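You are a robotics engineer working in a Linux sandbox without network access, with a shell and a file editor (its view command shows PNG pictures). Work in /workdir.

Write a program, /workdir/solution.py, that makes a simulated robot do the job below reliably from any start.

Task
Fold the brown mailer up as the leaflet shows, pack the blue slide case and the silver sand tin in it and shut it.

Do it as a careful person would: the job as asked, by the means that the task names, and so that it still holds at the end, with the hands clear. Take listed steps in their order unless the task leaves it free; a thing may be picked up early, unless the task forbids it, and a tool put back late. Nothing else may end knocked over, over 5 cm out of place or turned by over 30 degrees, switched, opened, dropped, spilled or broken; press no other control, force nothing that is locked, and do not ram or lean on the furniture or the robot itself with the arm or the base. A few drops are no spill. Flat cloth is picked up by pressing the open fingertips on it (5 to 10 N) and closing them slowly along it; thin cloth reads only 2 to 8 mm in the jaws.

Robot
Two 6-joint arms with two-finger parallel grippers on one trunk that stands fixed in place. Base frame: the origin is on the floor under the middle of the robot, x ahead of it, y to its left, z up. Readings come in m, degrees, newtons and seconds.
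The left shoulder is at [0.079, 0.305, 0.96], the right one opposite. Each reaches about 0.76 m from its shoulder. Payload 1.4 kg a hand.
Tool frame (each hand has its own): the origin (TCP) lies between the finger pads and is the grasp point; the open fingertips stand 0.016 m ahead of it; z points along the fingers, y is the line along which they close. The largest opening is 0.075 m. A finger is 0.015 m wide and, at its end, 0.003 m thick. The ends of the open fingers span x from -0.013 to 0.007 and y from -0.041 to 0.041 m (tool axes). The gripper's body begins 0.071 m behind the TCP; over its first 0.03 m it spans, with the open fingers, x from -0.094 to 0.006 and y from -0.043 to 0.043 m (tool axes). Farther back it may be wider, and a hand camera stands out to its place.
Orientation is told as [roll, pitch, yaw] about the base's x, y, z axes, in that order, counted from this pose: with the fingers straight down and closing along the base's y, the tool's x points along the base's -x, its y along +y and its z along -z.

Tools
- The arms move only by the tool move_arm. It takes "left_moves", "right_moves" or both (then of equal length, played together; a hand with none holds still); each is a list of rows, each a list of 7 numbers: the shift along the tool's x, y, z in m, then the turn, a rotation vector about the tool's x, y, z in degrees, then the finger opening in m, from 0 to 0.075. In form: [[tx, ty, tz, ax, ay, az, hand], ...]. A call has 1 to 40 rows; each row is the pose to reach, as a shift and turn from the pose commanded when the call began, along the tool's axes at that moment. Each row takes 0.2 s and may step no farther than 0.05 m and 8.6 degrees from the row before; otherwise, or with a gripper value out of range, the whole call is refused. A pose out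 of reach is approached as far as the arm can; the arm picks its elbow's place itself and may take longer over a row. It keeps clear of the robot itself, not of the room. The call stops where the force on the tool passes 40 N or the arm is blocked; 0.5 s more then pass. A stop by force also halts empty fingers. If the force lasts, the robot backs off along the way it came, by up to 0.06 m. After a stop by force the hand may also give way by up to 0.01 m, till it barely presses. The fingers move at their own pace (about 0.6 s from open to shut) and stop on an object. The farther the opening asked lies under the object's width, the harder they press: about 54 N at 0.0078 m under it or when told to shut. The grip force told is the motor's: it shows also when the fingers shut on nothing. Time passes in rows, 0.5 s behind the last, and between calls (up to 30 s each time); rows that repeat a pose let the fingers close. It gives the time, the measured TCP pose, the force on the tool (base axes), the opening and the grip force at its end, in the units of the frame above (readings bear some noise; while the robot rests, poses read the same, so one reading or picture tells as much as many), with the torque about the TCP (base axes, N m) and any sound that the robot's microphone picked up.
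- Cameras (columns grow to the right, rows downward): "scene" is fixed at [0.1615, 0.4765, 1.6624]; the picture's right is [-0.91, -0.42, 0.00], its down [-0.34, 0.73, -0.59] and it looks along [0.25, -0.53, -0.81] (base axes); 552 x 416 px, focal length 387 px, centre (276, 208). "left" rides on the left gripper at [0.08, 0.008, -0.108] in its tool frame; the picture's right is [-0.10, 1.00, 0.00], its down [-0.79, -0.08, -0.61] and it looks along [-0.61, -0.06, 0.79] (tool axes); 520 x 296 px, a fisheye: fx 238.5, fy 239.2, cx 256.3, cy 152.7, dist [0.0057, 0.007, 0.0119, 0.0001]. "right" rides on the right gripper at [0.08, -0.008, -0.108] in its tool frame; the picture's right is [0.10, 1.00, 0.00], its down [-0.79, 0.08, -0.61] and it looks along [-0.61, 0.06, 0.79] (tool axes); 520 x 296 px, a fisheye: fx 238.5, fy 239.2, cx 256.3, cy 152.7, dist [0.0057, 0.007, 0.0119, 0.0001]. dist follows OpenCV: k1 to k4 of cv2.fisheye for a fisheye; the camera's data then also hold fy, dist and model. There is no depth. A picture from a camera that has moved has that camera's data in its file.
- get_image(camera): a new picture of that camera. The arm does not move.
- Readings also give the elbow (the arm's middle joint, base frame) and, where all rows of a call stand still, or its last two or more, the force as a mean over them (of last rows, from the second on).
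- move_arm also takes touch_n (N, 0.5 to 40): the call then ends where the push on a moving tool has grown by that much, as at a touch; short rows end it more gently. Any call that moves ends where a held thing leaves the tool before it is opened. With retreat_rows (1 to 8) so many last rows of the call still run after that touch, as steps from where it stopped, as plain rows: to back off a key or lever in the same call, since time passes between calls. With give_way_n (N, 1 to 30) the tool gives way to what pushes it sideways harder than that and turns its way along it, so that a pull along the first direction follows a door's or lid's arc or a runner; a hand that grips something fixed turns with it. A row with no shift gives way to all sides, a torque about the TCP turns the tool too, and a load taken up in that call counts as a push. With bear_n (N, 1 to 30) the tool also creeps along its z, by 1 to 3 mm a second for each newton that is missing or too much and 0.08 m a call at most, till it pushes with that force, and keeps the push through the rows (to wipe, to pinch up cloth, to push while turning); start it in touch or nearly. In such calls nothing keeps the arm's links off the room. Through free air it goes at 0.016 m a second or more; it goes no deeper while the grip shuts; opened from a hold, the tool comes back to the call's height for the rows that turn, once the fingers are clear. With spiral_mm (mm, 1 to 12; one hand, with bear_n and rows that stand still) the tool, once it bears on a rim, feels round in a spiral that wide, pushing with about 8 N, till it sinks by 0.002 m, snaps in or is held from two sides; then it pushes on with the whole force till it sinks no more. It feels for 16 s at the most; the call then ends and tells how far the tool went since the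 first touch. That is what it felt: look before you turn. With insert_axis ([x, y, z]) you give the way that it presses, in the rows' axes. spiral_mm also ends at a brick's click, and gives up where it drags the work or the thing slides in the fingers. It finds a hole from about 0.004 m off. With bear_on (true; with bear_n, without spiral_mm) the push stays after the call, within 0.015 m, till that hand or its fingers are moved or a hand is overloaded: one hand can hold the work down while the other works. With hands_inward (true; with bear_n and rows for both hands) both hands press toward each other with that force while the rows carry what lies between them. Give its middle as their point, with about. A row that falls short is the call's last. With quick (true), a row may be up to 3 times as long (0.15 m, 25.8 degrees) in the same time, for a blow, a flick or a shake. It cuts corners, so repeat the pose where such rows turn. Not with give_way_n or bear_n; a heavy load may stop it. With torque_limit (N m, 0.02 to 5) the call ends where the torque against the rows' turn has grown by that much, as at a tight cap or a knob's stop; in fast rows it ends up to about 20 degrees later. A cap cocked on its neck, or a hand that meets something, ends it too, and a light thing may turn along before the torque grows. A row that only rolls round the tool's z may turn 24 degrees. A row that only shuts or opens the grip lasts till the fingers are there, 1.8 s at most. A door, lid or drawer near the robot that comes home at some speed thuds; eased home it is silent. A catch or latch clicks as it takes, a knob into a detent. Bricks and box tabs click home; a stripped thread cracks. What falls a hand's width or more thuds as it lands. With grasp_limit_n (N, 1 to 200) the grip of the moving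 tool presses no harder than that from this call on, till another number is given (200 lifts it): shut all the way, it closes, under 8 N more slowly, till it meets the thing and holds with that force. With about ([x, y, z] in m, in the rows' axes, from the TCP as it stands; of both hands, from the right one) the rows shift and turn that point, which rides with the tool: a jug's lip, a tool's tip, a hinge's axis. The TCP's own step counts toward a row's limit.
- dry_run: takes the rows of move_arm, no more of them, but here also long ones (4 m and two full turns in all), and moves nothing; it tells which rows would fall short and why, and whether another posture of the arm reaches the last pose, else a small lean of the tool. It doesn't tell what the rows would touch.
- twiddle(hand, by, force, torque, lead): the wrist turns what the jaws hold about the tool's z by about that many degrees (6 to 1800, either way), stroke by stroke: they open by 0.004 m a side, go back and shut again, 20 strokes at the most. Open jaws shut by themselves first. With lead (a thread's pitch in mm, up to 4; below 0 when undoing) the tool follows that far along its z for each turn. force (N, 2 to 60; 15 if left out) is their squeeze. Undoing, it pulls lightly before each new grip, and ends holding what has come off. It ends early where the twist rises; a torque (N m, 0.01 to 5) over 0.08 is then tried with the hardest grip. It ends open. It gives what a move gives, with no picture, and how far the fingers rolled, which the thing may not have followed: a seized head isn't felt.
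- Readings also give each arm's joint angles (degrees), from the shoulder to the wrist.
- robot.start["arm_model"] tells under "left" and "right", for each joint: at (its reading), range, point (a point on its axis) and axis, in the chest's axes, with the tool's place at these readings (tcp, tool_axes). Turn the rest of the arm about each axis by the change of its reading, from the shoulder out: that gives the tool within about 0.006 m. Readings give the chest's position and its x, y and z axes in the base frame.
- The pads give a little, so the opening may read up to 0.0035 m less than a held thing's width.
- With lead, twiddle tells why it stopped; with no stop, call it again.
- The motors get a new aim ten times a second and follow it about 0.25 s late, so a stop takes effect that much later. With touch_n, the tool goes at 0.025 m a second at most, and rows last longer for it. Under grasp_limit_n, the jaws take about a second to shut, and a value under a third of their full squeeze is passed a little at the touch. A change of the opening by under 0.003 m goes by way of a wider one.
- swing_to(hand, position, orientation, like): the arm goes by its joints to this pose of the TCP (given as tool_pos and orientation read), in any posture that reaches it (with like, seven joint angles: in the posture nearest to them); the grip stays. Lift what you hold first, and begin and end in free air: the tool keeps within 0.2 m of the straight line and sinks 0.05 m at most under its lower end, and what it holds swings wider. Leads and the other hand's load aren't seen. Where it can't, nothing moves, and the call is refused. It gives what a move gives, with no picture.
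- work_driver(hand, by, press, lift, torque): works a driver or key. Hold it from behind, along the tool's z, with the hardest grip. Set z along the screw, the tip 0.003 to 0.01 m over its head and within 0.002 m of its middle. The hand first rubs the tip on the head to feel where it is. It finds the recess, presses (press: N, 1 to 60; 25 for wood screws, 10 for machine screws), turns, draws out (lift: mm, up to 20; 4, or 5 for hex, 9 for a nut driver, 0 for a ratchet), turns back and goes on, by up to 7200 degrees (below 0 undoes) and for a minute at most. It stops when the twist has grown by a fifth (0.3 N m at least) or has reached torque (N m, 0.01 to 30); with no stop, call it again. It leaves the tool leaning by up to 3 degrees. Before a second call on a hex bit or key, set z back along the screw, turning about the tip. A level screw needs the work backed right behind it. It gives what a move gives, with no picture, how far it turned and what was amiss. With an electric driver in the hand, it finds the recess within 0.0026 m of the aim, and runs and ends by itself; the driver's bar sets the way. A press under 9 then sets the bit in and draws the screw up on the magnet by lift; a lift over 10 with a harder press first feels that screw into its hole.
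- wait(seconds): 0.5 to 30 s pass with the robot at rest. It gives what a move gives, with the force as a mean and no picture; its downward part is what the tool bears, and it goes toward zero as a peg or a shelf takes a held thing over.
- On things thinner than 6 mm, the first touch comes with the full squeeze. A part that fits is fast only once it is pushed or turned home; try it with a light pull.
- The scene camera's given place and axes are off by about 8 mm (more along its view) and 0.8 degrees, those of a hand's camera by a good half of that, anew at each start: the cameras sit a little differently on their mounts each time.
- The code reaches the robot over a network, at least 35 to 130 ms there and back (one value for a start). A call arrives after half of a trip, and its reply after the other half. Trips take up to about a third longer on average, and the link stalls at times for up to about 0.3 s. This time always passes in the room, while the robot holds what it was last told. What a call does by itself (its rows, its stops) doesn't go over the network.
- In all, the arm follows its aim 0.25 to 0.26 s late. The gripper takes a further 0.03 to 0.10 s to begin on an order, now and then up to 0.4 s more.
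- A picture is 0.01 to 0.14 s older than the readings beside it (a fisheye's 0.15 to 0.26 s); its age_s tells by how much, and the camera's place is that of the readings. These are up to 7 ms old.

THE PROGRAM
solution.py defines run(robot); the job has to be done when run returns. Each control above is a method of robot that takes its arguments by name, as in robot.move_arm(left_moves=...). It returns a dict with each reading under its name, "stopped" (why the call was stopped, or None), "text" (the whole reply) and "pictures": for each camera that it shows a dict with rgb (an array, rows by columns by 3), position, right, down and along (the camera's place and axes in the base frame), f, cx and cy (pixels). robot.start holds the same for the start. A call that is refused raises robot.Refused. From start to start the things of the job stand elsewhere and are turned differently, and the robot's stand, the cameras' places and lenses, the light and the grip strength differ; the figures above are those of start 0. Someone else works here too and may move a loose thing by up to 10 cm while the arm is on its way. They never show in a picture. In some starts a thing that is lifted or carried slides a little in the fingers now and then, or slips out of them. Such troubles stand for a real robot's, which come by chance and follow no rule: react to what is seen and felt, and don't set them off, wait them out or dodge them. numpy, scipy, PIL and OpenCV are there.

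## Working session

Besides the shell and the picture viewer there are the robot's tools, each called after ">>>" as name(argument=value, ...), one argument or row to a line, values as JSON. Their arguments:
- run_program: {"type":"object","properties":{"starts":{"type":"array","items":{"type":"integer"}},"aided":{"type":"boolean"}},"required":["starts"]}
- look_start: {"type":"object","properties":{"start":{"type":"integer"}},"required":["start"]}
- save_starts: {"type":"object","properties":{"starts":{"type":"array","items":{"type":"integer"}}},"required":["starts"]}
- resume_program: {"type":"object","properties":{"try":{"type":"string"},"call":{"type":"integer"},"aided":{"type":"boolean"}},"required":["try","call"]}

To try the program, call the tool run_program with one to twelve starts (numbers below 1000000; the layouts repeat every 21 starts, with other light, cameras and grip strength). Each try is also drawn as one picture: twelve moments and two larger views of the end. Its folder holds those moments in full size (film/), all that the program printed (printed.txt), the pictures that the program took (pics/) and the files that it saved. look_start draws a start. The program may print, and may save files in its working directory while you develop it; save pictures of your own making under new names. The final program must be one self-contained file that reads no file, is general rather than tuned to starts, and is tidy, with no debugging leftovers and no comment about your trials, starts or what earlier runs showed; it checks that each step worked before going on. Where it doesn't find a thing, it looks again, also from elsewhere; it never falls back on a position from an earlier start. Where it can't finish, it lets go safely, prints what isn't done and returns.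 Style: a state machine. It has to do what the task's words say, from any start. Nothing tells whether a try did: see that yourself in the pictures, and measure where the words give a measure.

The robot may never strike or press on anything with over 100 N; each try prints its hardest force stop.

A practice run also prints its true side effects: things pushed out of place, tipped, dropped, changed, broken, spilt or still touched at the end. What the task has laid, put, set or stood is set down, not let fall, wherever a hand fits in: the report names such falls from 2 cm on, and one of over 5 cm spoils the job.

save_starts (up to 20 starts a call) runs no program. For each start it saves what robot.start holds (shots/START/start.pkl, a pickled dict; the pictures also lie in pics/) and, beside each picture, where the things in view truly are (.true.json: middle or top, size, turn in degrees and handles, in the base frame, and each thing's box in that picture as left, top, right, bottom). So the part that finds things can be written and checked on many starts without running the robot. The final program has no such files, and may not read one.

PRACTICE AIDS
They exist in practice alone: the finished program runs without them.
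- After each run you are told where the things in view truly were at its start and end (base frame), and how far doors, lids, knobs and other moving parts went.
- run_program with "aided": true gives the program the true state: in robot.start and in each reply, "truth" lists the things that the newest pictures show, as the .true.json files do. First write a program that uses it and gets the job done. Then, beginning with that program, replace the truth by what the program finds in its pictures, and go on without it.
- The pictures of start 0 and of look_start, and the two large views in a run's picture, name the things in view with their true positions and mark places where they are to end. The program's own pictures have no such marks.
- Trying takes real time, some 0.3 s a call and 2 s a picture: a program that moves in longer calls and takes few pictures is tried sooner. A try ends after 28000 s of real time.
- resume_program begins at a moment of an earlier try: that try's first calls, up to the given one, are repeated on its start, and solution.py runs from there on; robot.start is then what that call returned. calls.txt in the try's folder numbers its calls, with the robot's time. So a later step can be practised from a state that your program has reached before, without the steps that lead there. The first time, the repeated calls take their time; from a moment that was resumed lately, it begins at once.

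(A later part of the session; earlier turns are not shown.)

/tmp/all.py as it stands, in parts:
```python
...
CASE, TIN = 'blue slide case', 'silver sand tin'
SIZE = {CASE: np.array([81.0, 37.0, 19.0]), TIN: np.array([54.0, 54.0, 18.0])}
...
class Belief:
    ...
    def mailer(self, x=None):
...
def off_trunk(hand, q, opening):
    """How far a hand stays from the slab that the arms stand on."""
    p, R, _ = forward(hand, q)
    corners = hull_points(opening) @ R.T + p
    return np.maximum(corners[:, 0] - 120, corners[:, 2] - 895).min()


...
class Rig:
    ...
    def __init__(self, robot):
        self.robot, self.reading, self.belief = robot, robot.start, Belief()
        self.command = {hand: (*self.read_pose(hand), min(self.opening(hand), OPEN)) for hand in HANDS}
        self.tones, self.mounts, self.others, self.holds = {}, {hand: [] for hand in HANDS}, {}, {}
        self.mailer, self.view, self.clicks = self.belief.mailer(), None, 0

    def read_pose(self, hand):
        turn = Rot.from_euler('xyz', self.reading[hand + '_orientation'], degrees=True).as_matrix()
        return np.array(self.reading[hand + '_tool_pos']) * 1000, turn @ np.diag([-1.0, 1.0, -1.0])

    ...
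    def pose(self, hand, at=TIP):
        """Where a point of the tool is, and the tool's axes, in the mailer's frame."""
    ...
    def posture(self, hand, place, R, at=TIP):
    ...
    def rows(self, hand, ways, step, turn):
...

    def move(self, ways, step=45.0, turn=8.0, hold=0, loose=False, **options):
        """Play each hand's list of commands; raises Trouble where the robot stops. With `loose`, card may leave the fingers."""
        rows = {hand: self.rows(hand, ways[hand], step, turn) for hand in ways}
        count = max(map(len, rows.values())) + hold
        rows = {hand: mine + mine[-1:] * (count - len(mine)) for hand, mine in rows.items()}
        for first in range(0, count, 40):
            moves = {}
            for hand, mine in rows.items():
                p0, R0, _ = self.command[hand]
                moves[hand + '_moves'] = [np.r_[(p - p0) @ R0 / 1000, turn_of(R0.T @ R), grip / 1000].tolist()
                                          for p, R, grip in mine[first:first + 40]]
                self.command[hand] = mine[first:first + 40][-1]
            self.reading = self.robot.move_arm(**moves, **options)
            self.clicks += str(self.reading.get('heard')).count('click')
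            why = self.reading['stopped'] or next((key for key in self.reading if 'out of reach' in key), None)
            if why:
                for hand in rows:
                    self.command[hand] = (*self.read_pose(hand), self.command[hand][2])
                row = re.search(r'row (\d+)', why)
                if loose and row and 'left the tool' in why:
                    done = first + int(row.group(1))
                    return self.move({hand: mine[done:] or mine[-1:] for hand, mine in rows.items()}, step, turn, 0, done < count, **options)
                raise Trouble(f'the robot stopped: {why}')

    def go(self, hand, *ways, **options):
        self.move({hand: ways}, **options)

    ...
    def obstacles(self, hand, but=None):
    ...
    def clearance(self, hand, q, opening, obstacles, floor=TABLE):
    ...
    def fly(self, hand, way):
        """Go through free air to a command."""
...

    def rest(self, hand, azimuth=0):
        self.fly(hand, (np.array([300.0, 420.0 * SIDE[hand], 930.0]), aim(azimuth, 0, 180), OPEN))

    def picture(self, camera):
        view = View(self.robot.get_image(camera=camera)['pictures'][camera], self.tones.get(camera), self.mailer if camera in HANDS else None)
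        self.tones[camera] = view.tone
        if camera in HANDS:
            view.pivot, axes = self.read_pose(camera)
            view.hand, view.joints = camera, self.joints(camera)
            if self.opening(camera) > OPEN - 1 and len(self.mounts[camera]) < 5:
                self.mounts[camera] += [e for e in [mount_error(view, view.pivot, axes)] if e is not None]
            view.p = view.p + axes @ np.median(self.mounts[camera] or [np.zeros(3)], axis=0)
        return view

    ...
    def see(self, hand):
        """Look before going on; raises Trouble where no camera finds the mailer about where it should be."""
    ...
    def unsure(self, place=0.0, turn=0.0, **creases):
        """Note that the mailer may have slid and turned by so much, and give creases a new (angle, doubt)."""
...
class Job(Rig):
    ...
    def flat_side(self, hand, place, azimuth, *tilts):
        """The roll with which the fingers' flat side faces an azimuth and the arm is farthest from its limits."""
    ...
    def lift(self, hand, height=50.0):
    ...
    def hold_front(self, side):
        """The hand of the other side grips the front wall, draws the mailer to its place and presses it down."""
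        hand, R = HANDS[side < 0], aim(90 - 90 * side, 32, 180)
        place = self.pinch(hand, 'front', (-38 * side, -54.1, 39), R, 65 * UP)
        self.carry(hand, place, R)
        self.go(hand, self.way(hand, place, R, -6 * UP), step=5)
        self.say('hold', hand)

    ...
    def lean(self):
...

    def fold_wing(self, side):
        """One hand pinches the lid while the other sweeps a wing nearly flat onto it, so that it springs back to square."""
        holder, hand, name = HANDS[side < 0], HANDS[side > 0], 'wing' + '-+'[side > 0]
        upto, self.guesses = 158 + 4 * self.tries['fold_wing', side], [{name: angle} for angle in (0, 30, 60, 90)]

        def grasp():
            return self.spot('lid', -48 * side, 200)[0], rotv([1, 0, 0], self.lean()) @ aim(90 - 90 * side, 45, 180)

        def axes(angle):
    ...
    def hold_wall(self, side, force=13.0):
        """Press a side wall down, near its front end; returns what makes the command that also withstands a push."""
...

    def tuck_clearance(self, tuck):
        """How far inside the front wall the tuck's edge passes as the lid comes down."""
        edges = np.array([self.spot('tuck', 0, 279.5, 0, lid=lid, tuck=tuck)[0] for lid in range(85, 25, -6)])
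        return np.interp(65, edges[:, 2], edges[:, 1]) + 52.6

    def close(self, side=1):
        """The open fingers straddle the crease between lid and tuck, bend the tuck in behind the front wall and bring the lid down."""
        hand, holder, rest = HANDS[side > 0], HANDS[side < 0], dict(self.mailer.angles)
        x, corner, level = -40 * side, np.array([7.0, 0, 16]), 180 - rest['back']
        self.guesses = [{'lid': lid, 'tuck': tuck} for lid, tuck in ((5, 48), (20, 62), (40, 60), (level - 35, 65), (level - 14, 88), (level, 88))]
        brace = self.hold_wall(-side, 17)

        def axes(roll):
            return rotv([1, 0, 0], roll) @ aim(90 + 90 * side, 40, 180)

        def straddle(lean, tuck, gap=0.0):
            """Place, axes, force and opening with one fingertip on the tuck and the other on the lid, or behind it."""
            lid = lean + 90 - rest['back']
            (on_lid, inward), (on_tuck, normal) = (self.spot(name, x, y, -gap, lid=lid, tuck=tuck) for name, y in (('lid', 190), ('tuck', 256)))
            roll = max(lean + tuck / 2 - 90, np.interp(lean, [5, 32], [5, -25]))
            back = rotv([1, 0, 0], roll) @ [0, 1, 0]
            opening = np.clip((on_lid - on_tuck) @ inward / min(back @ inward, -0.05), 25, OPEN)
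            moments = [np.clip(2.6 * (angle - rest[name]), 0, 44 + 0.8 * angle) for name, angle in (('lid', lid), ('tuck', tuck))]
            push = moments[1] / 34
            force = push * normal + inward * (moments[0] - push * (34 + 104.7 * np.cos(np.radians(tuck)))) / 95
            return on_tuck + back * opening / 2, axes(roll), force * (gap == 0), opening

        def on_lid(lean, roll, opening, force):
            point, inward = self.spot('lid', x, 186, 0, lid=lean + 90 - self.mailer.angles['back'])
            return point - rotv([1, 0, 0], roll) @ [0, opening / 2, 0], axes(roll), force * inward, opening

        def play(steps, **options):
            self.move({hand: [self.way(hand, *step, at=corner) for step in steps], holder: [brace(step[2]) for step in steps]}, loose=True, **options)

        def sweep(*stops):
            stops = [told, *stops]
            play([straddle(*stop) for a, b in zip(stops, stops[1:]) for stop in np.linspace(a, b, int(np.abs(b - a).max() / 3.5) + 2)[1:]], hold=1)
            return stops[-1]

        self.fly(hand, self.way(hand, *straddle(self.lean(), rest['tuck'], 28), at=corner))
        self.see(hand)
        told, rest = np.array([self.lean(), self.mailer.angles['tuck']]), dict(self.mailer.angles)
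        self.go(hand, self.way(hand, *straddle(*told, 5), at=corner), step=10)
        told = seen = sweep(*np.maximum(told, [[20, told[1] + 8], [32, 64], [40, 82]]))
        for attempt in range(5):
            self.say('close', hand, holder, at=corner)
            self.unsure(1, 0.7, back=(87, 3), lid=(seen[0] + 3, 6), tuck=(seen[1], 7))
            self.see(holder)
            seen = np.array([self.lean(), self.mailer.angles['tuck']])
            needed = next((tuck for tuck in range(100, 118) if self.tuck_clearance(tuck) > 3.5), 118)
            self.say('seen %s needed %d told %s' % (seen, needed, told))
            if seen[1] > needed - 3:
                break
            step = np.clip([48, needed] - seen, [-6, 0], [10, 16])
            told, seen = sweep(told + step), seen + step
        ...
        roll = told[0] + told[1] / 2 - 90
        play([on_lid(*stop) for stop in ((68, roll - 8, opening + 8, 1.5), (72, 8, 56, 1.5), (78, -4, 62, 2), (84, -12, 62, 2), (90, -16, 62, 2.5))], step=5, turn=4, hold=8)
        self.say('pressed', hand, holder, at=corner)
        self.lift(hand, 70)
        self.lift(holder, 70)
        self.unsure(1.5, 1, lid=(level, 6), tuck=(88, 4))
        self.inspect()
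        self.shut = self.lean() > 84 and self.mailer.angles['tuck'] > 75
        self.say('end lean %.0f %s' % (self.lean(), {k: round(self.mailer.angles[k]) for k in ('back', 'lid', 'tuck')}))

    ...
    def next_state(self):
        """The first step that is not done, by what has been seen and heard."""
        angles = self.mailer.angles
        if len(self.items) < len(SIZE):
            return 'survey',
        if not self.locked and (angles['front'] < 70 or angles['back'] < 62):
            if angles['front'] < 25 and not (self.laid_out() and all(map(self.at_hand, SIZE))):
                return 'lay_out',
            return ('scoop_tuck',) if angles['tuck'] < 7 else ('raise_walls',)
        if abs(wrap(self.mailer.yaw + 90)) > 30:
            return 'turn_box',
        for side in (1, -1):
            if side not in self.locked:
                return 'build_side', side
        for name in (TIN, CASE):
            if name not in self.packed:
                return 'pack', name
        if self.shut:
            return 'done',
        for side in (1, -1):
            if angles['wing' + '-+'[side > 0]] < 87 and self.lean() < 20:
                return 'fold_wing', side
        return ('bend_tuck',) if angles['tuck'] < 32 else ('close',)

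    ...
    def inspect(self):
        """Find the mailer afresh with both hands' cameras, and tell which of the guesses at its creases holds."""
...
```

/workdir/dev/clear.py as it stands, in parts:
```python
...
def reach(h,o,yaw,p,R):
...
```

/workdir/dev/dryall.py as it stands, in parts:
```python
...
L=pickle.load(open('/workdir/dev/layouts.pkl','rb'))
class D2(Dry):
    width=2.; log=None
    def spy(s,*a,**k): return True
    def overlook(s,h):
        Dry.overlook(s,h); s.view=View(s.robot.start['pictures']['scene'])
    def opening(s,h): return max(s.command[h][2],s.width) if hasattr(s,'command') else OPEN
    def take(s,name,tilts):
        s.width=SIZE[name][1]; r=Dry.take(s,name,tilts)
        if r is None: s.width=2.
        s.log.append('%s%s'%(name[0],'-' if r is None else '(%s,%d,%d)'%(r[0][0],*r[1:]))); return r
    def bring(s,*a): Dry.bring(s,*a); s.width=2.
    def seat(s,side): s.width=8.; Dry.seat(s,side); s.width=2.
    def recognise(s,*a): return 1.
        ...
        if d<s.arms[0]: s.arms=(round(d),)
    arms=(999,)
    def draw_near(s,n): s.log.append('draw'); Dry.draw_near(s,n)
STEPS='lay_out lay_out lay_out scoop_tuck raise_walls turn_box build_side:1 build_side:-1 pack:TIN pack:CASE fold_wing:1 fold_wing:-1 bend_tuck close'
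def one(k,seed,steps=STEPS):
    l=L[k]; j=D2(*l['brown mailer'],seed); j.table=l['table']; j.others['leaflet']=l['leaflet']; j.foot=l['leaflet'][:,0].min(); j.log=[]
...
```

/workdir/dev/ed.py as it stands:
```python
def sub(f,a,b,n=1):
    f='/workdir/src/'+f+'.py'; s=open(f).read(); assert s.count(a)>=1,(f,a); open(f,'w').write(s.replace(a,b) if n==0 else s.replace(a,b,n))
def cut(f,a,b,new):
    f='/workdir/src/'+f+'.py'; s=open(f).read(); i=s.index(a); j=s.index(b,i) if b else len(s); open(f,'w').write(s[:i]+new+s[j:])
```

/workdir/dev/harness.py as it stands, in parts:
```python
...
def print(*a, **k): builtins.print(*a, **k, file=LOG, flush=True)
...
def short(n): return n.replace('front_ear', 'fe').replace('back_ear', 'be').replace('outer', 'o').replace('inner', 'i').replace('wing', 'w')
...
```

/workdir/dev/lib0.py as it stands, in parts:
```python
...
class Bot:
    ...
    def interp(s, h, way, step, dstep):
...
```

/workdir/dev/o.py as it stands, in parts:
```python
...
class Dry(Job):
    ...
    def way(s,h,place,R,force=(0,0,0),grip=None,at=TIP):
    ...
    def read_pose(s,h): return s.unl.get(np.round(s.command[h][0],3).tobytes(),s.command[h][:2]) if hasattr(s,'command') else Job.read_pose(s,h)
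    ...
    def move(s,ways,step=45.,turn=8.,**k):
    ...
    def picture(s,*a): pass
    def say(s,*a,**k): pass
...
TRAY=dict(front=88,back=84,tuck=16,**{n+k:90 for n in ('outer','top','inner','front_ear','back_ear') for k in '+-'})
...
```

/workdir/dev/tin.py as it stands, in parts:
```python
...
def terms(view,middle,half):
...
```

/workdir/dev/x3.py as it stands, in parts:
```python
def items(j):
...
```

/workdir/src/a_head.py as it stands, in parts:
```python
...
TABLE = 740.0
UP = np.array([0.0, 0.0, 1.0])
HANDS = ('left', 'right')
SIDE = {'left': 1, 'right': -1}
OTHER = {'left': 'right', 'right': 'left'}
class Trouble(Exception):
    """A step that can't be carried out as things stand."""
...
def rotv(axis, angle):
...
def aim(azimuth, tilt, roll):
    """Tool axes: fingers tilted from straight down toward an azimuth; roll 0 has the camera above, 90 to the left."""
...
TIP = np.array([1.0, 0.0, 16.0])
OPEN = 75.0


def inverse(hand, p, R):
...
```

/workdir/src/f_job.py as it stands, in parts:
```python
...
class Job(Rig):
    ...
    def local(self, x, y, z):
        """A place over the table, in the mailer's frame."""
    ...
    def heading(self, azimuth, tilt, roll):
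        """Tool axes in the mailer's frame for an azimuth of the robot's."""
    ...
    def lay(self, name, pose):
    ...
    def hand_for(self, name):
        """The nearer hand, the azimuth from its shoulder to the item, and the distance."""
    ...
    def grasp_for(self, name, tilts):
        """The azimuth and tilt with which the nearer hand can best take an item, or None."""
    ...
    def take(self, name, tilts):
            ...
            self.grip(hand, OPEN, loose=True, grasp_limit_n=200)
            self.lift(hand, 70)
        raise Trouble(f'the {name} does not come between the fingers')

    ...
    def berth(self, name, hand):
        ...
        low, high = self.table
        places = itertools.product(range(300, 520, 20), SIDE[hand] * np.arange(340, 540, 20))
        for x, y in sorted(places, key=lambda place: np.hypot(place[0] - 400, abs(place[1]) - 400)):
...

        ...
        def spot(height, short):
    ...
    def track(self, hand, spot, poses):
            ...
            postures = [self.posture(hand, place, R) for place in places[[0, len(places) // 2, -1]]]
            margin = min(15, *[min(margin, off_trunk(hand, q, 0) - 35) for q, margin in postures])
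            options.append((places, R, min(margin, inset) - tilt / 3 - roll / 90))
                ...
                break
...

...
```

```bash
cd /workdir; for s in 9 2 6 11 14; do echo == $s; awk '/CHECKPOINT [0-9]+close/{c++} c==1' runs/059_start$s/log.txt | grep -E "^[0-9]+ (close|in|pressed|end lean|look)" | cut -c1-200 | sed 's/L\[.*|/|/'; done
```

```text
== 9
369 look left 0.76 box err 0 -7 -0.7 back=84(+4~0) lid=-1(-6~1) top-=87(+3~2) w+=94(-4~2)
374 look right 0.69 box err 0 -7 -0.7 back=84(+4~0) lid=-1(-6~1) w+=94(-4~2)
376 close R[-39.3 -13.  123.8] F[-0.2  2.3 -2.3] w54.8 | box err 0 -7 -0.7 back=91 lid=38 tuck=85
377 look left 0.50 box err 0 -7 -0.7 back=91(-4~3) lid=38(+6~6) w+=94(-4~2)
378 close R[-39.1 -14.6 110.9] F[ 0.5  2.8 -1.8] w46.9 | box err 0 -7 -0.7 lid=46 tuck=106
379 look left 0.50 box err 0 -7 -0.7 back=91(-4~3) lid=46(+5~6) tuck=106(-8~7) w+=94(-4~2)
380 close R[-39.3 -12.9 108.2] F[1.3 2.2 0.3] w43.1 | box err 0 -7 -0.7 tuck=114
381 look left 0.51 box err 0 -7 -0.7 back=91(-4~3) lid=46(+5~6) tuck=114(-8~7) w+=94(-4~2)
382 in R[-39.  -19.3  89. ] F[ 0.3  2.2 -0.4] w42.8 | box err 0 -7 -0.7 lid=58 tuck=120
383 pressed R[-41.7 -31.9  74.2] F[ 0.5 -1.5 -2.1] w62.6 | box err 0 -7 -0.7 lid=88 tuck=92
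393 end lean 92 {'back': 92, 'lid': 89, 'tuck': 87} | box err 1 -6 0.1 
== 2
367 look left 0.81 box err 1 5 -0.8 
373 look right 0.86 box err 1 5 -0.7 
375 close R[-39.4  -8.8 122.9] F[ 0.1  2.3 -1.8] w54.8 | box err -0 5 -0.7 back=87 lid=44 tuck=83
376 look left 0.55 box err -0 5 -0.7 
377 close R[-39.4 -17.1 104.1] F[ 0.3  2.9 -1.3] w49.9 | box err -0 5 -0.7 lid=56 tuck=94
378 look left 0.67 box err -4 -2 -0.5 tuck=94(+8~1)
379 close R[-36.4 -10.4 106. ] F[-0.2  1.9 -1.4] w45.5 | box err -4 -2 -0.5 
380 look left 0.66 box err -5 -2 -0.5 tuck=95(+8~1)
381 close R[-36.2  -9.4 107.5] F[-0.1  2.  -1.3] w43.8 | box err -5 -2 -0.5 tuck=97
382 look left 0.57 box err -6 -2 -0.4 tuck=97(+7~1)
383 in R[-37.5 -15.7  95.3] F[-1.4  3.5 -3.6] w44.8 | box err -5 -2 -0.4 TILT 1 z1 lid=63
384 pressed R[-39.8 -38.1  77.5] F[-2.3 -0.8 -5.5] w61.7 | box err -5 -2 -0.4 lid=89 tuck=33
394 end lean 47 {'back': 88, 'lid': 49, 'tuck': 55} | box err -1 4 0.0 lid=50 tuck=45
== 6
353 look left 0.73 box err 2 -10 -0.6 
358 look right 0.69 box err 2 -10 -0.6 
360 close R[-41.  -10.3 123. ] F[ 0.7  2.2 -1.7] w54.1 | box err 2 -10 -0.6 back=91 lid=37 tuck=88
361 look left 0.48 box err 2 -10 -0.6 back=91(-4~3) lid=37(+6~6) tuck=88(-6~7)
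362 close R[-40.6 -16.4 105.2] F[ 0.6  2.7 -1.7] w49.9 | box err 2 -10 -0.6 lid=48 tuck=102
363 look left 0.51 box err 2 -10 -0.6 back=91(-4~3) tuck=102(-4~7)
364 close R[-40.1 -12.  104.6] F[ 0.4  2.  -1.2] w45.8 | box err 2 -10 -0.6 lid=45 tuck=114
365 look left 0.51 box err 2 -10 -0.6 back=91(-4~3) lid=45(+6~6) tuck=114(-8~7)
366 in R[-40.5 -17.5  86.1] F[-1.3  3.2 -3. ] w45.1 | box err 2 -10 -0.6 lid=58 tuck=120
367 pressed R[-42.  -36.5  76.1] F[-0.4 -1.1 -3.7] w61.6 | box err 1 -10 -1.6 lid=85 tuck=57
377 end lean 49 {'back': 91, 'lid': 48, 'tuck': 60} | box err 1 -11 -0.4 
== 11
322 look left 0.85 box err 8 -3 -0.5 
327 look right 0.78 box err 7 -3 -0.5 
329 close R[-40.   -6.5 124.3] F[-0.6  1.9 -2.8] w53.7 | box err 7 -3 -0.5 back=91 lid=33 tuck=95
330 look left 0.51 box err 7 -3 -0.5 back=91(-4~3) lid=33(+10~6) tuck=95(-13~7)
331 close R[-39.6 -13.  104.7] F[ 0.1  2.2 -1.8] w50.5 | box err 7 -3 -0.5 lid=45 tuck=110
332 look left 0.55 box err 7 -3 -0.5 back=91(-4~3) lid=44(+7~6) tuck=110(-12~7)
333 close R[-39.3  -7.9 104.6] F[ 0.   1.3 -1.2] w46.3 | box err 7 -3 -0.5 lid=41 tuck=121
334 look left 0.52 box err 7 -3 -0.5 back=91(-4~3) lid=41(+10~6) tuck=121(-15~7)
335 in R[-39.9 -12.   87.9] F[-1.   2.2 -2.5] w45.8 | box err 7 -3 -0.5 lid=52 tuck=127
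336 pressed R[-41.5 -36.1  76.6] F[-1.  -1.2 -4.1] w61.8 | box err 7 -3 -0.5 lid=84 tuck=58
346 end lean 48 {'back': 90, 'lid': 48, 'tuck': 60} | box err 7 -3 -0.2 
== 14
385 look left 0.53 box err -1 0 0.0 back=83(+6~0) lid=0(-7~1)
390 look right 0.87 box err -2 1 -0.0 back=83(+6~0) lid=0(-7~1)
392 close R[-39.2 -14.6 122.8] F[ 0.2  1.9 -1.9] w54.1 | box err -2 1 -0.0 back=89 lid=39 tuck=87
393 look left 0.54 box err -2 1 -0.0 tuck=87(-5~7)
394 close R[-39.3 -13.6 114.1] F[ 0.1  2.8 -2.1] w46.5 | box err -2 1 -0.0 lid=44 tuck=107
395 look left 0.53 box err -2 1 -0.0 lid=44(+6~6) tuck=107(-9~7)
396 close R[-39.1 -10.9 112.4] F[ 0.3  2.3 -1.6] w42.7 | box err -2 1 -0.0 tuck=117
397 look left 0.55 box err -2 1 -0.0 lid=44(+7~6) tuck=117(-11~7)
398 in R[-39.2 -14.   96.7] F[-0.9  2.1 -3. ] w45.5 | box err -2 1 -0.0 lid=48 tuck=125
399 pressed R[-41.4 -36.6  76.6] F[-0.8 -1.  -4.3] w61.7 | box err -3 1 -0.0 back=91 lid=84 tuck=59
409 end lean 48 {'back': 92, 'lid': 46, 'tuck': 61} | box err -3 -3 0.2 
```

```bash
cd /workdir; cat dev/o.py | head -70; cat > /tmp/e.py <<'EOF'
exec(open('/workdir/dev/ed.py').read())
sub('e_rig', "    return np.maximum(corners[:, 0] - 120, corners[:, 2] - 895).min()", "    return (np.abs(corners) - [158, 435, 895]).max(1).min()")
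sub('f_job', "min(margin, off_trunk(hand, q, 0) - 35)", "min(margin, off_trunk(hand, q, 0))")
sub('f_job', "range(300, 520, 20), SIDE", "range(360, 520, 20), SIDE")
sub('h_ears', "aim(90 - 90 * side, 32, 180)\n        place = self.pinch", "aim(90 - 90 * side, 37 if self.locked else 32, 180)\n        place = self.pinch")
sub('e_rig', "self.mailer, self.view, self.clicks = self.belief.mailer(), None, 0", "self.mailer, self.view, self.clicks, self.adrift = self.belief.mailer(), None, 0, set(HANDS)")
sub('e_rig', "return np.array(self.reading[hand + '_tool_pos']) * 1000, turn @ np.diag([-1.0, 1.0, -1.0])", "return np.array(self.reading[hand + '_tool_pos']) * 1000, turn @ DOWNWARD")
sub('a_head', "OPEN = 75.0\n", "OPEN = 75.0\nDOWNWARD = np.diag([-1.0, 1.0, -1.0])    # the tool's axes at orientation zero\n")
sub('e_rig', "hold=0, loose=False, **options):\n        \"\"\"Play", "hold=0, loose=False, patience=4, **options):\n        \"\"\"Play")
cut('e_rig', "            why = self.reading['stopped'] or next", "    def go(self", '''            short = re.search(r'out of reach.*short by ([\\d.]+) m.*', self.reading['text'])
            why = self.reading['stopped'] or short and short[0]
            if why:
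                for hand in rows:
                    self.command[hand] = (*self.read_pose(hand), self.command[hand][2])
                    self.adrift.add(hand)
                row = re.search(r'row (\\d+)', why)
                harmless = loose and 'left the tool' in why if self.reading['stopped'] else len(rows) == 1 and float(short[1]) < 0.012
                if not (harmless and row and patience):
                    raise Trouble(f'the robot stopped: {why}')
                left = {hand: mine[min(first + int(row[1]), count - 1):] for hand, mine in rows.items()}
                return self.move(left, step, turn, 0, loose, patience - 1, **options)

''')
cut('e_rig', "    def rest(self", "    def picture(self", '''    def rest(self, hand, azimuth=0):
        """Take a hand out of the way. Rows are relative, so after a stop the command is also set anew in absolute terms."""
        place, R = np.array([300.0, 420.0 * SIDE[hand], 930.0]), aim(azimuth, 0, 180)
        self.fly(hand, (place, R, OPEN))
        if hand in self.adrift:
            angles = Rot.from_matrix(R @ DOWNWARD).as_euler('xyz', degrees=True)
            with contextlib.suppress(self.robot.Refused):
                self.reading = self.robot.swing_to(hand=hand, position=(place / 1000).tolist(), orientation=angles.tolist(),
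                                                   like=self.reading[hand + '_joint angles'])
                self.adrift.remove(hand)

''')
cut('i_lid', "    def tuck_clearance", "    def close(self", '''    def reopen(self, side=1):
        """Swing a half-shut lid back by its tuck's edge, so far that it comes to stand about upright."""
        hand, level = HANDS[side > 0], 180 - self.mailer.angles['back']
        self.guesses = [{'lid': level - 90 + lean, 'tuck': tuck} for lean in (0, 15, 30, 48) for tuck in (40, 60)]
        hinge = self.spot('lid', 20 * side, 117)[0]

        def edge():
            _, y, z = self.spot('tuck', 0, 279.5)[0] - hinge
            return np.degrees(np.arctan2(-y, z)), np.hypot(y, z)

        def at(angle, radius, push=0.0):
            turn = rotv([1, 0, 0], angle)
            return self.way(hand, hinge + radius * turn[:, 2], aim(90 + 45 * side, np.clip(angle + 10, 25, 66), roll), push * turn[:, 1], 0)

        self.hold_wall(-side)
        roll = self.flat_side(hand, np.array([0, -50, 120]), 90 + 45 * side, 25, 66)
        self.fly(hand, at(min(edge()[0] + 16, 80), 190))
        self.see(hand)
        angle, radius = edge()
        first, radius = min(angle + 16, 80), min(radius - 24, 125)
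        self.go(hand, at(first, 190), at(first, radius), step=15)
        self.go(hand, *[at(a, radius, 1.0 * (a < angle - 10)) for a in np.arange(first, -28, -6)], step=15, hold=10)
        self.say('reopened', hand)
        self.go(hand, *[at(a, radius) for a in range(-20, 50, 6)], at(50, 190), step=15)
        self.lift(OTHER[hand], 25)
        self.inspect()

''')
cut('i_lid', "    def close(self", "        self.lift(hand, 70)\n        self.lift(holder, 70)", '''    def close(self, side=1):
        """The open fingers straddle the crease between lid and tuck, bend the tuck in behind the front wall and bring the lid down."""
        hand, holder, rest = HANDS[side > 0], HANDS[side < 0], dict(self.mailer.angles)
        x, corner, level, shift = -40 * side, np.array([7.0, 0, 16]), 180 - rest['back'], np.zeros(3)
        self.guesses = [{'lid': lid, 'tuck': tuck} for lid, tuck in ((5, 48), (20, 62), (42, 45), (42, 62), (level - 35, 65), (level - 14, 88), (level, 88))]
        brace = self.hold_wall(-side, 17)

        def axes(roll):
            return rotv([1, 0, 0], roll) @ aim(90 + 90 * side, 40, 180)

        def straddle(lean, tuck, gap=0.0):
            """Place, axes, force and opening with one fingertip on the tuck and the other on the lid, or behind it."""
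            lid = lean + 90 - rest['back']
            (on_lid, inward), (on_tuck, normal) = (self.spot(name, x, y, -gap, lid=lid, tuck=tuck) for name, y in (('lid', 190), ('tuck', 254)))
            roll = max(lean + tuck / 2 - 90, np.interp(lean, [5, 32], [5, -25]))
            back = rotv([1, 0, 0], roll) @ [0, 1, 0]
            opening = np.clip((on_lid - on_tuck) @ inward / min(back @ inward, -0.05), 25, OPEN)
            moments = [np.clip(2.6 * (angle - rest[name]), 0, 44 + 0.8 * angle) for name, angle in (('lid', lid), ('tuck', tuck))]
            push = moments[1] / 32
            force = push * normal + inward * (moments[0] - push * (32 + 104.7 * np.cos(np.radians(tuck)))) / 95
            return on_tuck + back * opening / 2, axes(roll), 0.5 * force * (gap == 0), opening

        def on_lid(lean, roll, opening, force):
            point, inward = self.spot('lid', x, 188, 0, lid=lean + 90 - self.mailer.angles['back'])
            return point - rotv([1, 0, 0], roll) @ [0, opening / 2, 0], axes(roll), force * inward, opening

        def play(steps, **options):
            self.move({hand: [self.way(hand, place + shift, *step, at=corner) for place, *step in steps],
                       holder: [brace(step[2]) for step in steps]}, loose=True, **options)

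        self.fly(hand, self.way(hand, *straddle(self.lean(), rest['tuck'], 28), at=corner))
        self.see(hand)
        start, rest = np.array([self.lean(), self.mailer.angles['tuck']]), dict(self.mailer.angles)
        self.go(hand, self.way(hand, *straddle(*start, 5), at=corner), step=10)
        stops = np.maximum(start, [start, (20, start[1] + 8), (32, 64), (40, 84), (46, 102), (49, 112), (54, 114), (61, 114), (68, 112)])
        for a, b in zip(stops, stops[1:]):
            play([straddle(*stop) for stop in np.linspace(a, b, int(np.abs(b - a).max() / 3.5) + 2)[1:]], hold=1)
            shift = np.clip(shift + 0.7 * (straddle(*b)[0] - self.pose(hand, corner)[0]), -12, 12) * [0, 1, 1]
            self.say('close %s miss %s shift %s' % (b, self.pose(hand, corner)[0] - straddle(*b)[0], shift), hand, at=corner)
        play([on_lid(*stop) for stop in ((74, 20, 38, 1.5), (80, 6, 42, 2), (86, -6, 50, 2), (90, -12, 56, 2.5))], step=5, turn=4, hold=8)
        self.say('pressed', hand, holder, at=corner)
''')
sub('j_plan', "        for side in (1, -1):\n            if angles['wing' + '-+'[side > 0]] < 87 and self.lean() < 20:", "        if self.lean() > 22:\n            return 'reopen',\n        for side in (1, -1):\n            if angles['wing' + '-+'[side > 0]] < 87 and not self.tries['close', ]:")
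EOF
python3 /tmp/e.py; grep -n "def fly" -B2 -A8 dev/o.py
```

```text
import glob, json, pickle, time, os, sys
open('/tmp/all.py','w').write(''.join(open(_f).read() for _f in sorted(glob.glob('/workdir/src/[a-y]_*.py')))); exec(compile(open('/tmp/all.py').read(),'/tmp/all.py','exec'))
from PIL import Image
np.set_printoptions(precision=1,suppress=True,linewidth=170)
def loadpic(f):
    f=f.replace('.png',''); c=json.load(open(f+'.json')); c['rgb']=np.array(Image.open(f+'.png').convert('RGB')); return c
def draw(view,mailer,sc=1.3):
    im=cv2.resize(view.rgb,None,fx=sc,fy=sc,interpolation=cv2.INTER_CUBIC)
    idx,P,uv,n,o=visible_edges(view,mailer)
    if len(idx):
        off,pl,hid=find_edges(view,uv,n,o,3)
        for p,oo,f,l,h in zip(uv,o,off,pl,hid):
            col=(120,120,255) if h else ((0,255,0) if oo else (0,255,255)) if (l>0.3 and abs(f)<1.5) else (255,0,0)
            cv2.circle(im,tuple(np.round((p+0.5)*sc-0.5).astype(int)),1,col,-1)
    return im
def sheet(ims,cols,out='/workdir/pics/a.png'):
    h=max(i.shape[0] for i in ims); w=max(i.shape[1] for i in ims); rows=(len(ims)+cols-1)//cols
    W=np.zeros((rows*h,cols*w,3),np.uint8)
    for k,i in enumerate(ims): W[k//cols*h:k//cols*h+i.shape[0],k%cols*w:k%cols*w+i.shape[1]]=i
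    Image.fromarray(W).save(out)
def things(k,cam='scene'):
    return {t['name']:t for t in json.load(open(f'/workdir/shots/{k}/pics/000_{cam}.true.json'))['things']}
class FakeRobot:
    """plays moves perfectly; no pictures"""
    def __init__(s,k=6): s.start=pickle.load(open(f'/workdir/shots/{k}/start.pkl','rb'))
def offline(x,y,yaw,**ang):
    j=Job(FakeRobot()); j.belief.mean[PLACE]=x,y,yaw
    for k,v in ang.items(): j.belief.mean[CREASE[k]]=v
    j.mailer=j.belief.mailer(); return j
def sketch(j,qs,views=((90,0),(0,0),(0,89.9)),sc=0.9,size=(500,380),c=(0,0,110)):
    """qs: list of (hand,q,opening); box frame"""
    m=j.mailer; loc=lambda P:(P-m.origin)@m.axes; polys=[]; ims=[]
    for n,(Rn,t) in fold(m.angles).items(): polys.append((np.c_[PANELS[n][3],np.full(len(PANELS[n][3]),1.5)]@Rn.T+t,(200,160,100),0))
    for hand,q,g in qs:
        col=(90,90,220) if hand=='left' else (90,200,90); p,R,_=j.belief.true_pose(hand,q)
        for b in hull_points(g).reshape(-1,8,3): polys.append((loc(b@R.T+p),col,1))
        for b in j.limbs(hand,q): polys.append((loc(b[None]),col,2))
    for az,el in views:
        a,e=np.radians([az,el]); d=np.array([np.sin(a)*np.cos(e),-np.cos(a)*np.cos(e),np.sin(e)]); r=np.array([np.cos(a),np.sin(a),0]); u=np.cross(d,r)
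        im=np.full((size[1],size[0],3),255,np.uint8)
        for P,col,kind in sorted(polys,key=lambda t:(t[0]@d).mean()):
            Q=P-c; uv=np.c_[size[0]/2+sc*Q@r,size[1]/2-sc*Q@u].astype(np.int32)
            if kind==2: uv=cv2.ellipse2Poly(tuple(map(int,uv[0])),(int(LIMB*sc),)*2,0,0,360,20)
            if kind: uv=cv2.convexHull(uv)
            ov=im.copy(); cv2.fillPoly(ov,[uv],col); im=cv2.addWeighted(im,0.5,ov,0.5,0); cv2.polylines(im,[uv],True,(0,0,0),1)
        ims.append(im)
    return np.hstack(ims)
def gaps(j,hand,q,g,skip=2,panels=NAMES):
    """nearest (mm, part, panel), leaving out the fingertips"""
    p,R,_=j.belief.true_pose(hand,q); B=hull(g); out=[]; balls=j.limbs(hand,q)
    nm=['body','motor','cam']+['fin%d'%(i//2) for i in range(10)]
    for n,pts,Rn,t in zip(NAMES,PANEL_POINTS,*j.mailer.panels()):
        if n not in panels: continue
        P=pts@Rn.T+t; near=((P-p)@R)[:,None]
        d=np.linalg.norm(np.maximum(np.maximum(B[:,0]-near,near-B[:,1]),0),axis=2).min(0)
        out+=[(round(v),a,n) for i,(v,a) in enumerate(zip(d,nm)) if not 3<=i<3+2*skip]+[(round(cdist(balls,P).min()-LIMB),'arm',n)]
    out.append((round(min((hull_points(g)[:24]@R.T+p)[:,2].min(),balls[:,2].min()-LIMB)-TABLE),'any','table'))
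    return sorted(set(out))[:3]
class Dry(Job):
    """plays steps offline; records reach margins"""
    def __init__(s,x,y,yaw,seed=0,**ang):
        Job.__init__(s,FakeRobot()); s.belief.mean[PLACE]=x,y,yaw; s.worst=(99,); s.low=(99,)
        if seed:
            r=np.random.default_rng(seed)
            for h in HANDS: s.belief.mean[ARM[h]]=r.normal(size=len(ARM_SD))*ARM_SD
        for k,v in ang.items(): s.belief.mean[CREASE[k]]=v
        s.mailer=s.belief.mailer()
        for h in HANDS: s.command[h]=(np.array([300.,420*SIDE[h],930]),aim(0,0,180),OPEN)
    unl={}
    def way(s,h,place,R,force=(0,0,0),grip=None,at=TIP):
```

```bash
cd /workdir; sed -n 70,110p dev/o.py; cat > /tmp/e.py <<'EOF'
exec(open('/workdir/dev/ed.py').read())
cut('i_lid', "        self.lift(hand, 70)\n        self.lift(holder, 70)", "        self.say('end lean", '''        self.lift(hand, 70)
        self.lift(holder, 70)
        self.check_lid()

    def press_lid(self):
        """Push a lid home whose tuck is in."""
        hand, R, level = 'right', aim(180, 20, 180), 180 - self.mailer.angles['back']
        self.fly(hand, self.way(hand, self.spot('lid', 0, 195, -30)[0], R, grip=0))
        self.go(hand, *[self.way(hand, self.spot('lid', 0, 195, 0, lid=lid)[0], R, -force * UP) for lid, force in ((self.mailer.angles['lid'], 0), (level, 2), (level, 5))],
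                step=5, hold=8)
        self.lift(hand, 70)
        self.check_lid()

    def check_lid(self):
        level = 180 - self.mailer.angles['back']
        self.guesses = lid_guesses(level)
        self.unsure(1.5, 1, lid=(level, 6), tuck=(88, 4))
        self.inspect()
        self.shut = self.lean() > 84 and self.mailer.angles['tuck'] > 75
''')
sub('i_lid', "        self.guesses = [{'lid': lid, 'tuck': tuck} for lid, tuck in ((5, 48), (20, 62), (42, 45), (42, 62), (level - 35, 65), (level - 14, 88), (level, 88))]\n        brace = self.hold_wall(-side, 17)", "        self.guesses = self.lid_guesses()\n        brace = self.hold_wall(-side, 17)")
sub('i_lid', "x, corner, level, shift = -40 * side, np.array([7.0, 0, 16]), 180 - rest['back'], np.zeros(3)", "x, corner, shift = -40 * side, np.array([7.0, 0, 16]), np.zeros(3)")
sub('i_lid', "        level = 180 - self.mailer.angles['back']\n        self.guesses = lid_guesses(level)\n        self.unsure(1.5, 1, lid=(level, 6), tuck=(88, 4))", "        self.guesses = self.lid_guesses()\n        self.unsure(1.5, 1, lid=(self.leaning(90), 6), tuck=(88, 4))")
sub('i_lid', "hand, R, level = 'right', aim(180, 20, 180), 180 - self.mailer.angles['back']", "hand, R, level = 'right', aim(180, 20, 180), self.leaning(90)")
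sub('i_lid', "        hand, level = HANDS[side > 0], 180 - self.mailer.angles['back']\n        self.guesses = [{'lid': level - 90 + lean, 'tuck': tuck} for lean in (0, 15, 30, 48) for tuck in (40, 60)]\n        hinge = self.spot('lid', 20 * side, 117)[0]\n", "        hand, hinge, self.guesses = HANDS[side > 0], self.spot('lid', 20 * side, 117)[0], self.lid_guesses()\n")
sub('i_lid', "lid=lean + 90 - self.mailer.angles['back'])", "lid=self.leaning(lean))")
sub('i_lid', "            lid = lean + 90 - rest['back']\n", "            lid = self.leaning(lean)\n")
sub('i_lid', "    def fold_wing(self, side):", '''    def leaning(self, lean):
        """The angle of the lid's crease with which it leans so far from upright."""
        return lean + 90 - self.mailer.angles['back']

    def lid_guesses(self):
        return [{'lid': self.leaning(lean), 'tuck': tuck} for lean, tuck in ((0, 48), (16, 45), (18, 62), (32, 55), (47, 45), (47, 62), (76, 88), (90, 88))]

    def fold_wing(self, side):''')
sub('j_plan', "        if self.lean() > 22:\n            return 'reopen',\n", "        if self.lean() > 22:\n            return ('press_lid',) if self.lean() > 66 and angles['tuck'] > 75 else ('reopen',)\n")
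EOF
python3 /tmp/e.py
python3 - <<'EOF'
import re
s=open('/workdir/dev/dryall.py').read()
s=s.replace("    arms=(999,)\n","    arms=(999,)\n    adrift=property(lambda s:set(),lambda s,v:None)\n    def half(s): s.unsure(lid=(s.leaning(48),2),tuck=(55,2))\n")
s=s.replace("bend_tuck close'","bend_tuck close press_lid half reopen'")
open('/workdir/dev/dryall.py','w').write(s)
EOF
(python3 dev/dryall.py 'range(0,10)' '[1]' > /tmp/a.txt 2>&1 &  python3 dev/dryall.py 'range(10,20)' '[1]' > /tmp/b.txt 2>&1; wait); cut -c1-330 /tmp/a.txt /tmp/b.txt
```

```text
    def way(s,h,place,R,force=(0,0,0),grip=None,at=TIP):
        w=Job.way(s,h,place,R,force,grip,at)
        if np.any(force): s.unl[np.round(w[0],3).tobytes()]=Job.way(s,h,place,R,at=at)[:2]
        return w
    def read_pose(s,h): return s.unl.get(np.round(s.command[h][0],3).tobytes(),s.command[h][:2]) if hasattr(s,'command') else Job.read_pose(s,h)
    def opening(s,h): return max(s.command[h][2],2.) if hasattr(s,'command') else OPEN
    def move(s,ways,step=45.,turn=8.,**k):
        for h in ways:
            for row in s.rows(h,ways[h],step,turn):
                q,m=inverse(h,*row[:2]); s.command[h]=row
                if m<s.worst[0]: s.worst=(round(m),h,np.round(q),np.round(s.pose(h)[0]))
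        s.clicks+=2
    def look(s,*a,**k): return 1.
    def require(s,**k): pass
    def picture(s,*a): pass
    def say(s,*a,**k): pass
    def save(s,*a): pass
    def wait(s,*a): pass
    def touch_table(s,*a): return 0.
def dry(steps,places,ang={},seeds=(0,1,2,3)):
    for P in places:
        for seed in seeds:
            j=Dry(*P,seed,**ang); out=[]
            for st in steps.split():
                f,*a=st.split(':'); j.worst=(99,)
                try: getattr(j,f)(*map(eval,a)); out.append('%s %s'%(st,j.worst[0] if j.worst[0]>6 else j.worst))
                except Trouble as e: out.append('%s FAIL %s'%(st,e)); break
            print(P,seed,*out,sep=' | ')
TRAY=dict(front=88,back=84,tuck=16,**{n+k:90 for n in ('outer','top','inner','front_ear','back_ear') for k in '+-'})
def shots(run):
    """[(shot, View, Belief after)] of a run"""
    d=sorted(glob.glob('/workdir/runs/%s*'%run),key=len)[0]; out=[]; files=sorted(glob.glob(d+'/pics/*.png'))
    S=pickle.load(open(d+'/shots.pkl','rb')); files=files[len(files)-len(S):]
    for s,f in zip(S,files):
        assert s['cam'] in f,(s['cam'],f)
        v=View(loadpic(f),s['view']['tone']); v.__dict__.update(s['view']); b=Belief(); b.__dict__.update(s.get('post',s['prior'])); out.append((s,v,b))
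    return out
0 100 [ 440.   50. -180.] b(l,14,20) {(-112,-82),(35,250)} s(r,-27,32) b(l,0,32) | build_side:-1 arms 41
1 101 [368.  50. 180.] s(r,78,20) {(35,-88),(-106,174)} s(r,-16,32) b(l,76,32) | build_side:-1 arms 41
2 102 [ 404.   50. -180.] b(l,-87,0) {(-112,-82),(106,174)} {(-35,-88),(35,250)} s(r,-12,32) b(l,0,32) | build_side:-1 arms 41 reopen FAIL the right arm does not reach [  20. -131.   97.]
3 103 [ 384.   50. -180.] b(l,-104,0) s- draw | lay_out FAIL the right arm does not reach [203. 127. 125.]
4 104 [440. -50.   0.] b(l,-36,0) {(-106,174),(112,-82)} {(-35,250),(35,-88)} s(r,-21,32) b(l,0,32) | build_side:-1 arms 42
5 105 [440. -50.   0.] b(l,-35,20) {(-35,250),(35,-88)} s(r,-14,32) b(l,0,32) | reopen FAIL the right arm does not reach [  20. -131.   97.]
6 106 [440.  50. 180.] {(112,-82),(-35,250)} s(r,-10,32) b(l,46,32) | build_side:-1 arms 40 reopen FAIL the right arm does not reach [  20. -131.   97.]
7 107 [432.  50. 180.] b(l,64,0) s(r,4,0) {(122,0),(-106,174)} {(112,-82),(-35,250)} s(r,-16,32) b(l,0,32) | build_side:-1 arms 40
8 108 [440. -50.   0.] b- draw b(l,-70,20) s- draw s(r,12,32) {(-112,82),(112,-82)} {(-35,250),(112,-82)} s(r,-14,32) b(l,0,32) |
9 109 [344. -50.   0.] {(106,174),(-112,-82)} {(35,250),(-112,-82)} s(r,-1,32) b(l,-61,32) |
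10 110 [432. -50.   0.] b(l,76,0) {(-106,174),(190,0)} {(-35,250),(112,-82)} s(r,-2,32) b(l,0,32) | build_side:-1 arms 42
11 111 [440. -50.   0.] b(l,63,0) {(106,174),(-35,-88)} s(r,-9,32) b(l,0,32) | reopen FAIL the right arm does not reach [  20. -131.   97.]
12 112 [404.  50. 180.] s(r,10,0) {(112,-82),(-35,250)} s(r,-16,32) b(l,80,32) | build_side:-1 arms 43
13 113 [420. -50.   0.] b(l,17,0) s(r,-9,0) {(-106,174),(190,0)} {(-35,250),(112,-82)} s(r,-19,32) b(l,0,32) | build_side:-1 arms 41
14 114 [440. -50.  -0.] b(l,-6,0) s(r,7,20) {(-106,174),(190,0)} {(-35,250),(112,-82)} s(r,-16,32) b(l,0,32) | build_side:-1 arms 40
15 115 [ 440.   50. -180.] b(l,-19,32) {(-112,-82),(112,82)} {(-112,-82),(35,250)} s(r,-7,32) b(l,0,32) | build_side:-1 arms 44
16 116 [440. -50.   0.] s(r,18,0) {(-35,250),(-112,-82)} s(r,-16,32) b(l,34,32) | build_side:-1 arms 44
17 117 [312. -50.   0.] b(l,-23,20) {(-106,174),(190,0)} {(-35,250),(112,-82)} s(r,-61,32) b(l,0,32) | build_side:-1 arms 41
18 118 [ 424.   50. -180.] b(l,7,0) s(r,-10,0) {(-112,-82),(106,174)} {(-35,-88),(35,250)} s(r,-16,32) b(l,0,32) | build_side:-1 arms 43
19 119 [352. -50.   0.] s(r,6,0) {(-106,174),(112,-82)} {(-35,250),(112,-82)} s(r,-16,32) b(l,-66,32) | build_side:-1 arms 40
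```

```bash
cd /workdir; cat > /tmp/t.py <<'EOF'
import sys; sys.argv=['x','[]','[]']
exec(open('/workdir/dev/dryall.py').read())
for k in range(20): print(k,np.round(L[k][TIN]),np.round(L[k][CASE]),L[k]['table'].ravel())
for seed in range(0,6):
    j=D2(400,0,-90,seed,**TRAY); j.unsure(lid=(54,2),tuck=(55,2))
    hinge=j.spot('lid',20,117)[0]; out=[]
    for az in (135,150,165):
      for tl in (66,58):
        for roll in (90,-90,0,180):
            m=[j.posture('right',hinge+r*rotv([1,0,0],a)[:,2],aim(az,np.clip(a+10,25,tl),roll))[1] for a,r in ((80,170),(80,120),(40,120),(0,120),(-28,120),(50,170))]
            if min(m)>0: out.append((az,tl,roll,round(min(m))))
    print(seed,out)
EOF
python3 /tmp/t.py
```

```text
0 [ 467. -516.  -34.] [522. 141.  14.] [ 236. -800.  828.  596.]
1 [ 287. -224.  -34.] [492. 424.  76.] [ 196. -636.  812.  780.]
2 [ 563. -414.  -33.] [324. 267.  93.] [ 188. -792.  816.  628.]
3 [ 270. -341.  -35.] [287. 149.  76.] [ 132. -800.  840.  676.]
4 [ 408. -438.  136.] [455. 247. -36.] [ 288. -752.  976.  660.]
5 [ 311. -363. -120.] [596. 204. -36.] [ 256. -800.  944.  564.]
6 [ 424. -367.  -23.] [496. 336.  46.] [ 240. -728.  932.  700.]
7 [ 523. -263.   55.] [ 374.  221. -115.] [ 280. -800.  892.  580.]
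8 [735. -81. 153.] [689. 284. 109.] [ 340. -640.  976.  772.]
9 [ 454. -308. -150.] [322. 365. -61.] [ 188. -784.  864.  620.]
10 [ 569. -321. -105.] [ 545.  114. -104.] [ 232. -788.  868.  588.]
11 [ 467. -368.  -49.] [523. 198.  64.] [ 288. -736.  988.  680.]
12 [ 364. -244.  -71.] [ 349.  341. -100.] [ 208. -688.  860.  736.]
13 [ 474. -366.   21.] [ 445.  155. -163.] [ 248. -760.  784.  628.]
14 [ 624. -222.  -44.] [497. 274. 174.] [ 300. -728.  992.  688.]
15 [ 537. -364. -145.] [642. 194. -19.] [ 340. -656.  996.  676.]
16 [ 429. -179.  -52.] [ 450.  419. -145.] [ 292. -636.  884.  748.]
17 [ 276. -430.  175.] [473.  83. -24.] [ 188. -784.  820.  592.]
18 [ 380. -357.  -48.] [ 459.  169. -173.] [ 220. -768.  828.  636.]
19 [ 430. -261.   84.] [512. 353. 113.] [ 196. -632.  876.  784.]
0 [(135, 66, 90, 3), (135, 66, -90, 9), (135, 66, 180, 11), (135, 58, 90, 9), (135, 58, -90, 13), (135, 58, 180, 17), (150, 66, 90, 12), (150, 66, -90, 2), (150, 66, 180, 11), (150, 58, 90, 15), (150, 58, -90, 2), (150, 58, 180, 18), (165, 66, 90, 4), (165, 66, 180, 9), (165, 58, 90, 4), (165, 58, 180, 9)]
1 [(135, 66, 90, 4), (135, 66, -90, 10), (135, 66, 180, 10), (135, 58, 90, 8), (135, 58, -90, 14), (135, 58, 180, 17), (150, 66, 90, 8), (150, 66, -90, 4), (150, 66, 180, 10), (150, 58, 90, 12), (150, 58, -90, 5), (150, 58, 180, 16), (165, 66, 90, 17), (165, 66, 180, 13), (165, 58, 90, 19), (165, 58, 180, 20)]
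2 [(135, 66, -90, 6), (135, 66, 180, 12), (135, 58, 90, 11), (135, 58, -90, 15), (135, 58, 180, 18), (150, 66, 90, 10), (150, 66, 180, 12), (150, 58, 90, 16), (150, 58, -90, 5), (150, 58, 180, 18), (165, 66, 90, 18), (165, 66, 180, 17), (165, 58, 90, 18), (165, 58, 180, 20)]
3 [(135, 66, 90, 4), (135, 66, -90, 5), (135, 66, 180, 15), (135, 58, 90, 15), (135, 58, -90, 15), (135, 58, 180, 21), (150, 66, 90, 14), (150, 66, 180, 16), (150, 58, 90, 21), (150, 58, 180, 16), (165, 66, 180, 4), (165, 58, 180, 4)]
4 [(135, 66, 90, 6), (135, 66, -90, 9), (135, 66, 180, 12), (135, 58, 90, 11), (135, 58, -90, 13), (135, 58, 180, 17), (150, 66, 90, 12), (150, 66, -90, 4), (150, 66, 180, 11), (150, 58, 90, 17), (150, 58, -90, 4), (150, 58, 180, 11)]
5 [(135, 66, 90, 5), (135, 66, -90, 7), (135, 66, 180, 9), (135, 58, 90, 9), (135, 58, -90, 10), (135, 58, 180, 15), (150, 66, 90, 11), (150, 66, -90, 1), (150, 66, 180, 10), (150, 58, 90, 15), (150, 58, -90, 1), (150, 58, 180, 13)]
```

```bash
cd /workdir; cat > /tmp/e.py <<'EOF'
exec(open('/workdir/dev/ed.py').read())
sub('i_lid', "aim(90 + 45 * side, np.clip(angle + 10, 25, 66), roll)", "aim(90 + 45 * side, np.clip(angle + 10, 25, 58), -90 * side)")
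sub('i_lid', "        roll = self.flat_side(hand, np.array([0, -50, 120]), 90 + 45 * side, 25, 66)\n", "")
sub('i_lid', "80), 190))", "80), 175))")
sub('i_lid', "at(first, 190)", "at(first, 175)")
sub('i_lid', "at(50, 190)", "at(50, 175)")
EOF
python3 /tmp/e.py; cat > /tmp/t.py <<'EOF'
import sys; sys.argv=['x','[]','[]']
exec(open('/workdir/dev/dryall.py').read())
for seed in (0,103,203):
    l=L[3]; j=D2(*l['brown mailer'],seed); j.table=l['table']; j.others['leaflet']=l['leaflet']; j.log=[]
    for n in SIZE: j.lay(n,l[n])
    name=TIN; (hand, radial, _), (x, y, yaw) = j.hand_for(name), j.items[name]; ob=j.obstacles(hand,but=name)
    print(l['brown mailer'],radial, j.grasp_for(TIN,(0,20,32,40)))
    for tilt in (0,20,-12):
        out=[]
        for turn in range(-120,121,30):
            R=j.heading(radial+turn,tilt,180); P=[j.posture(hand,j.local(x,y,z),R) for z in (4,80)]
            out.append('%d:%d/%d/%d'%(turn,min(m for q,m in P),min(j.clearance(hand,q,OPEN,ob,TABLE-20) for q,m in P),min(off_trunk(hand,q,OPEN) for q,m in P)))
        print(tilt,*out)
EOF
python3 /tmp/t.py
```

```text
[ 310. -110. -145.] -11.047350538264435 (np.float64(3.9526494617355645), 0)
0 -120:9/15/15 -90:27/3/37 -60:32/2/52 -30:35/2/25 0:37/6/14 30:35/15/15 60:32/12/33 90:27/2/51 120:9/3/29
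20 -120:-8/19/33 -90:22/2/42 -60:21/3/43 -30:17/-7/-7 0:15/-28/-28 30:17/-26/-26 60:21/3/3 90:22/4/45 120:-8/2/38
-12 -120:18/2/2 -90:30/4/34 -60:40/0/57 -30:37/2/45 0:35/5/39 30:37/16/38 60:40/7/49 90:30/1/54 120:18/3/24
[ 310. -110. -145.] -11.047350538264435 None
0 -120:13/-35/-35 -90:18/-11/-11 -60:23/0/0 -30:26/-25/-25 0:27/-34/-34 30:26/-32/-32 60:22/-11/-11 90:18/1/1 120:5/-22/-22
20 -120:-5/-16/-16 -90:18/-7/-7 -60:12/-10/-10 -30:7/-55/-55 0:6/-70/-70 30:8/-66/-66 60:12/-13/-13 90:16/-1/-1 120:-13/-9/-9
-12 -120:11/-42/-42 -90:22/-12/-12 -60:31/0/7 -30:38/-3/-3 0:38/-6/-6 30:37/-5/-5 60:31/7/7 90:21/1/5 120:10/-26/-26
[ 310. -110. -145.] -11.047350538264435 (np.float64(3.9526494617355645), 0)
0 -120:8/20/22 -90:30/3/48 -60:35/2/58 -30:39/2/34 0:41/6/30 30:40/20/34 60:37/12/55 90:32/2/68 120:7/3/40
20 -120:-8/19/41 -90:21/2/53 -60:25/3/46 -30:21/0/0 0:19/-13/-13 30:21/-7/-7 60:25/14/30 90:19/4/62 120:-10/2/50
-12 -120:18/11/11 -90:33/4/46 -60:36/0/65 -30:32/2/53 0:30/5/56 30:32/16/59 60:36/7/72 90:36/1/72 120:17/3/36
```

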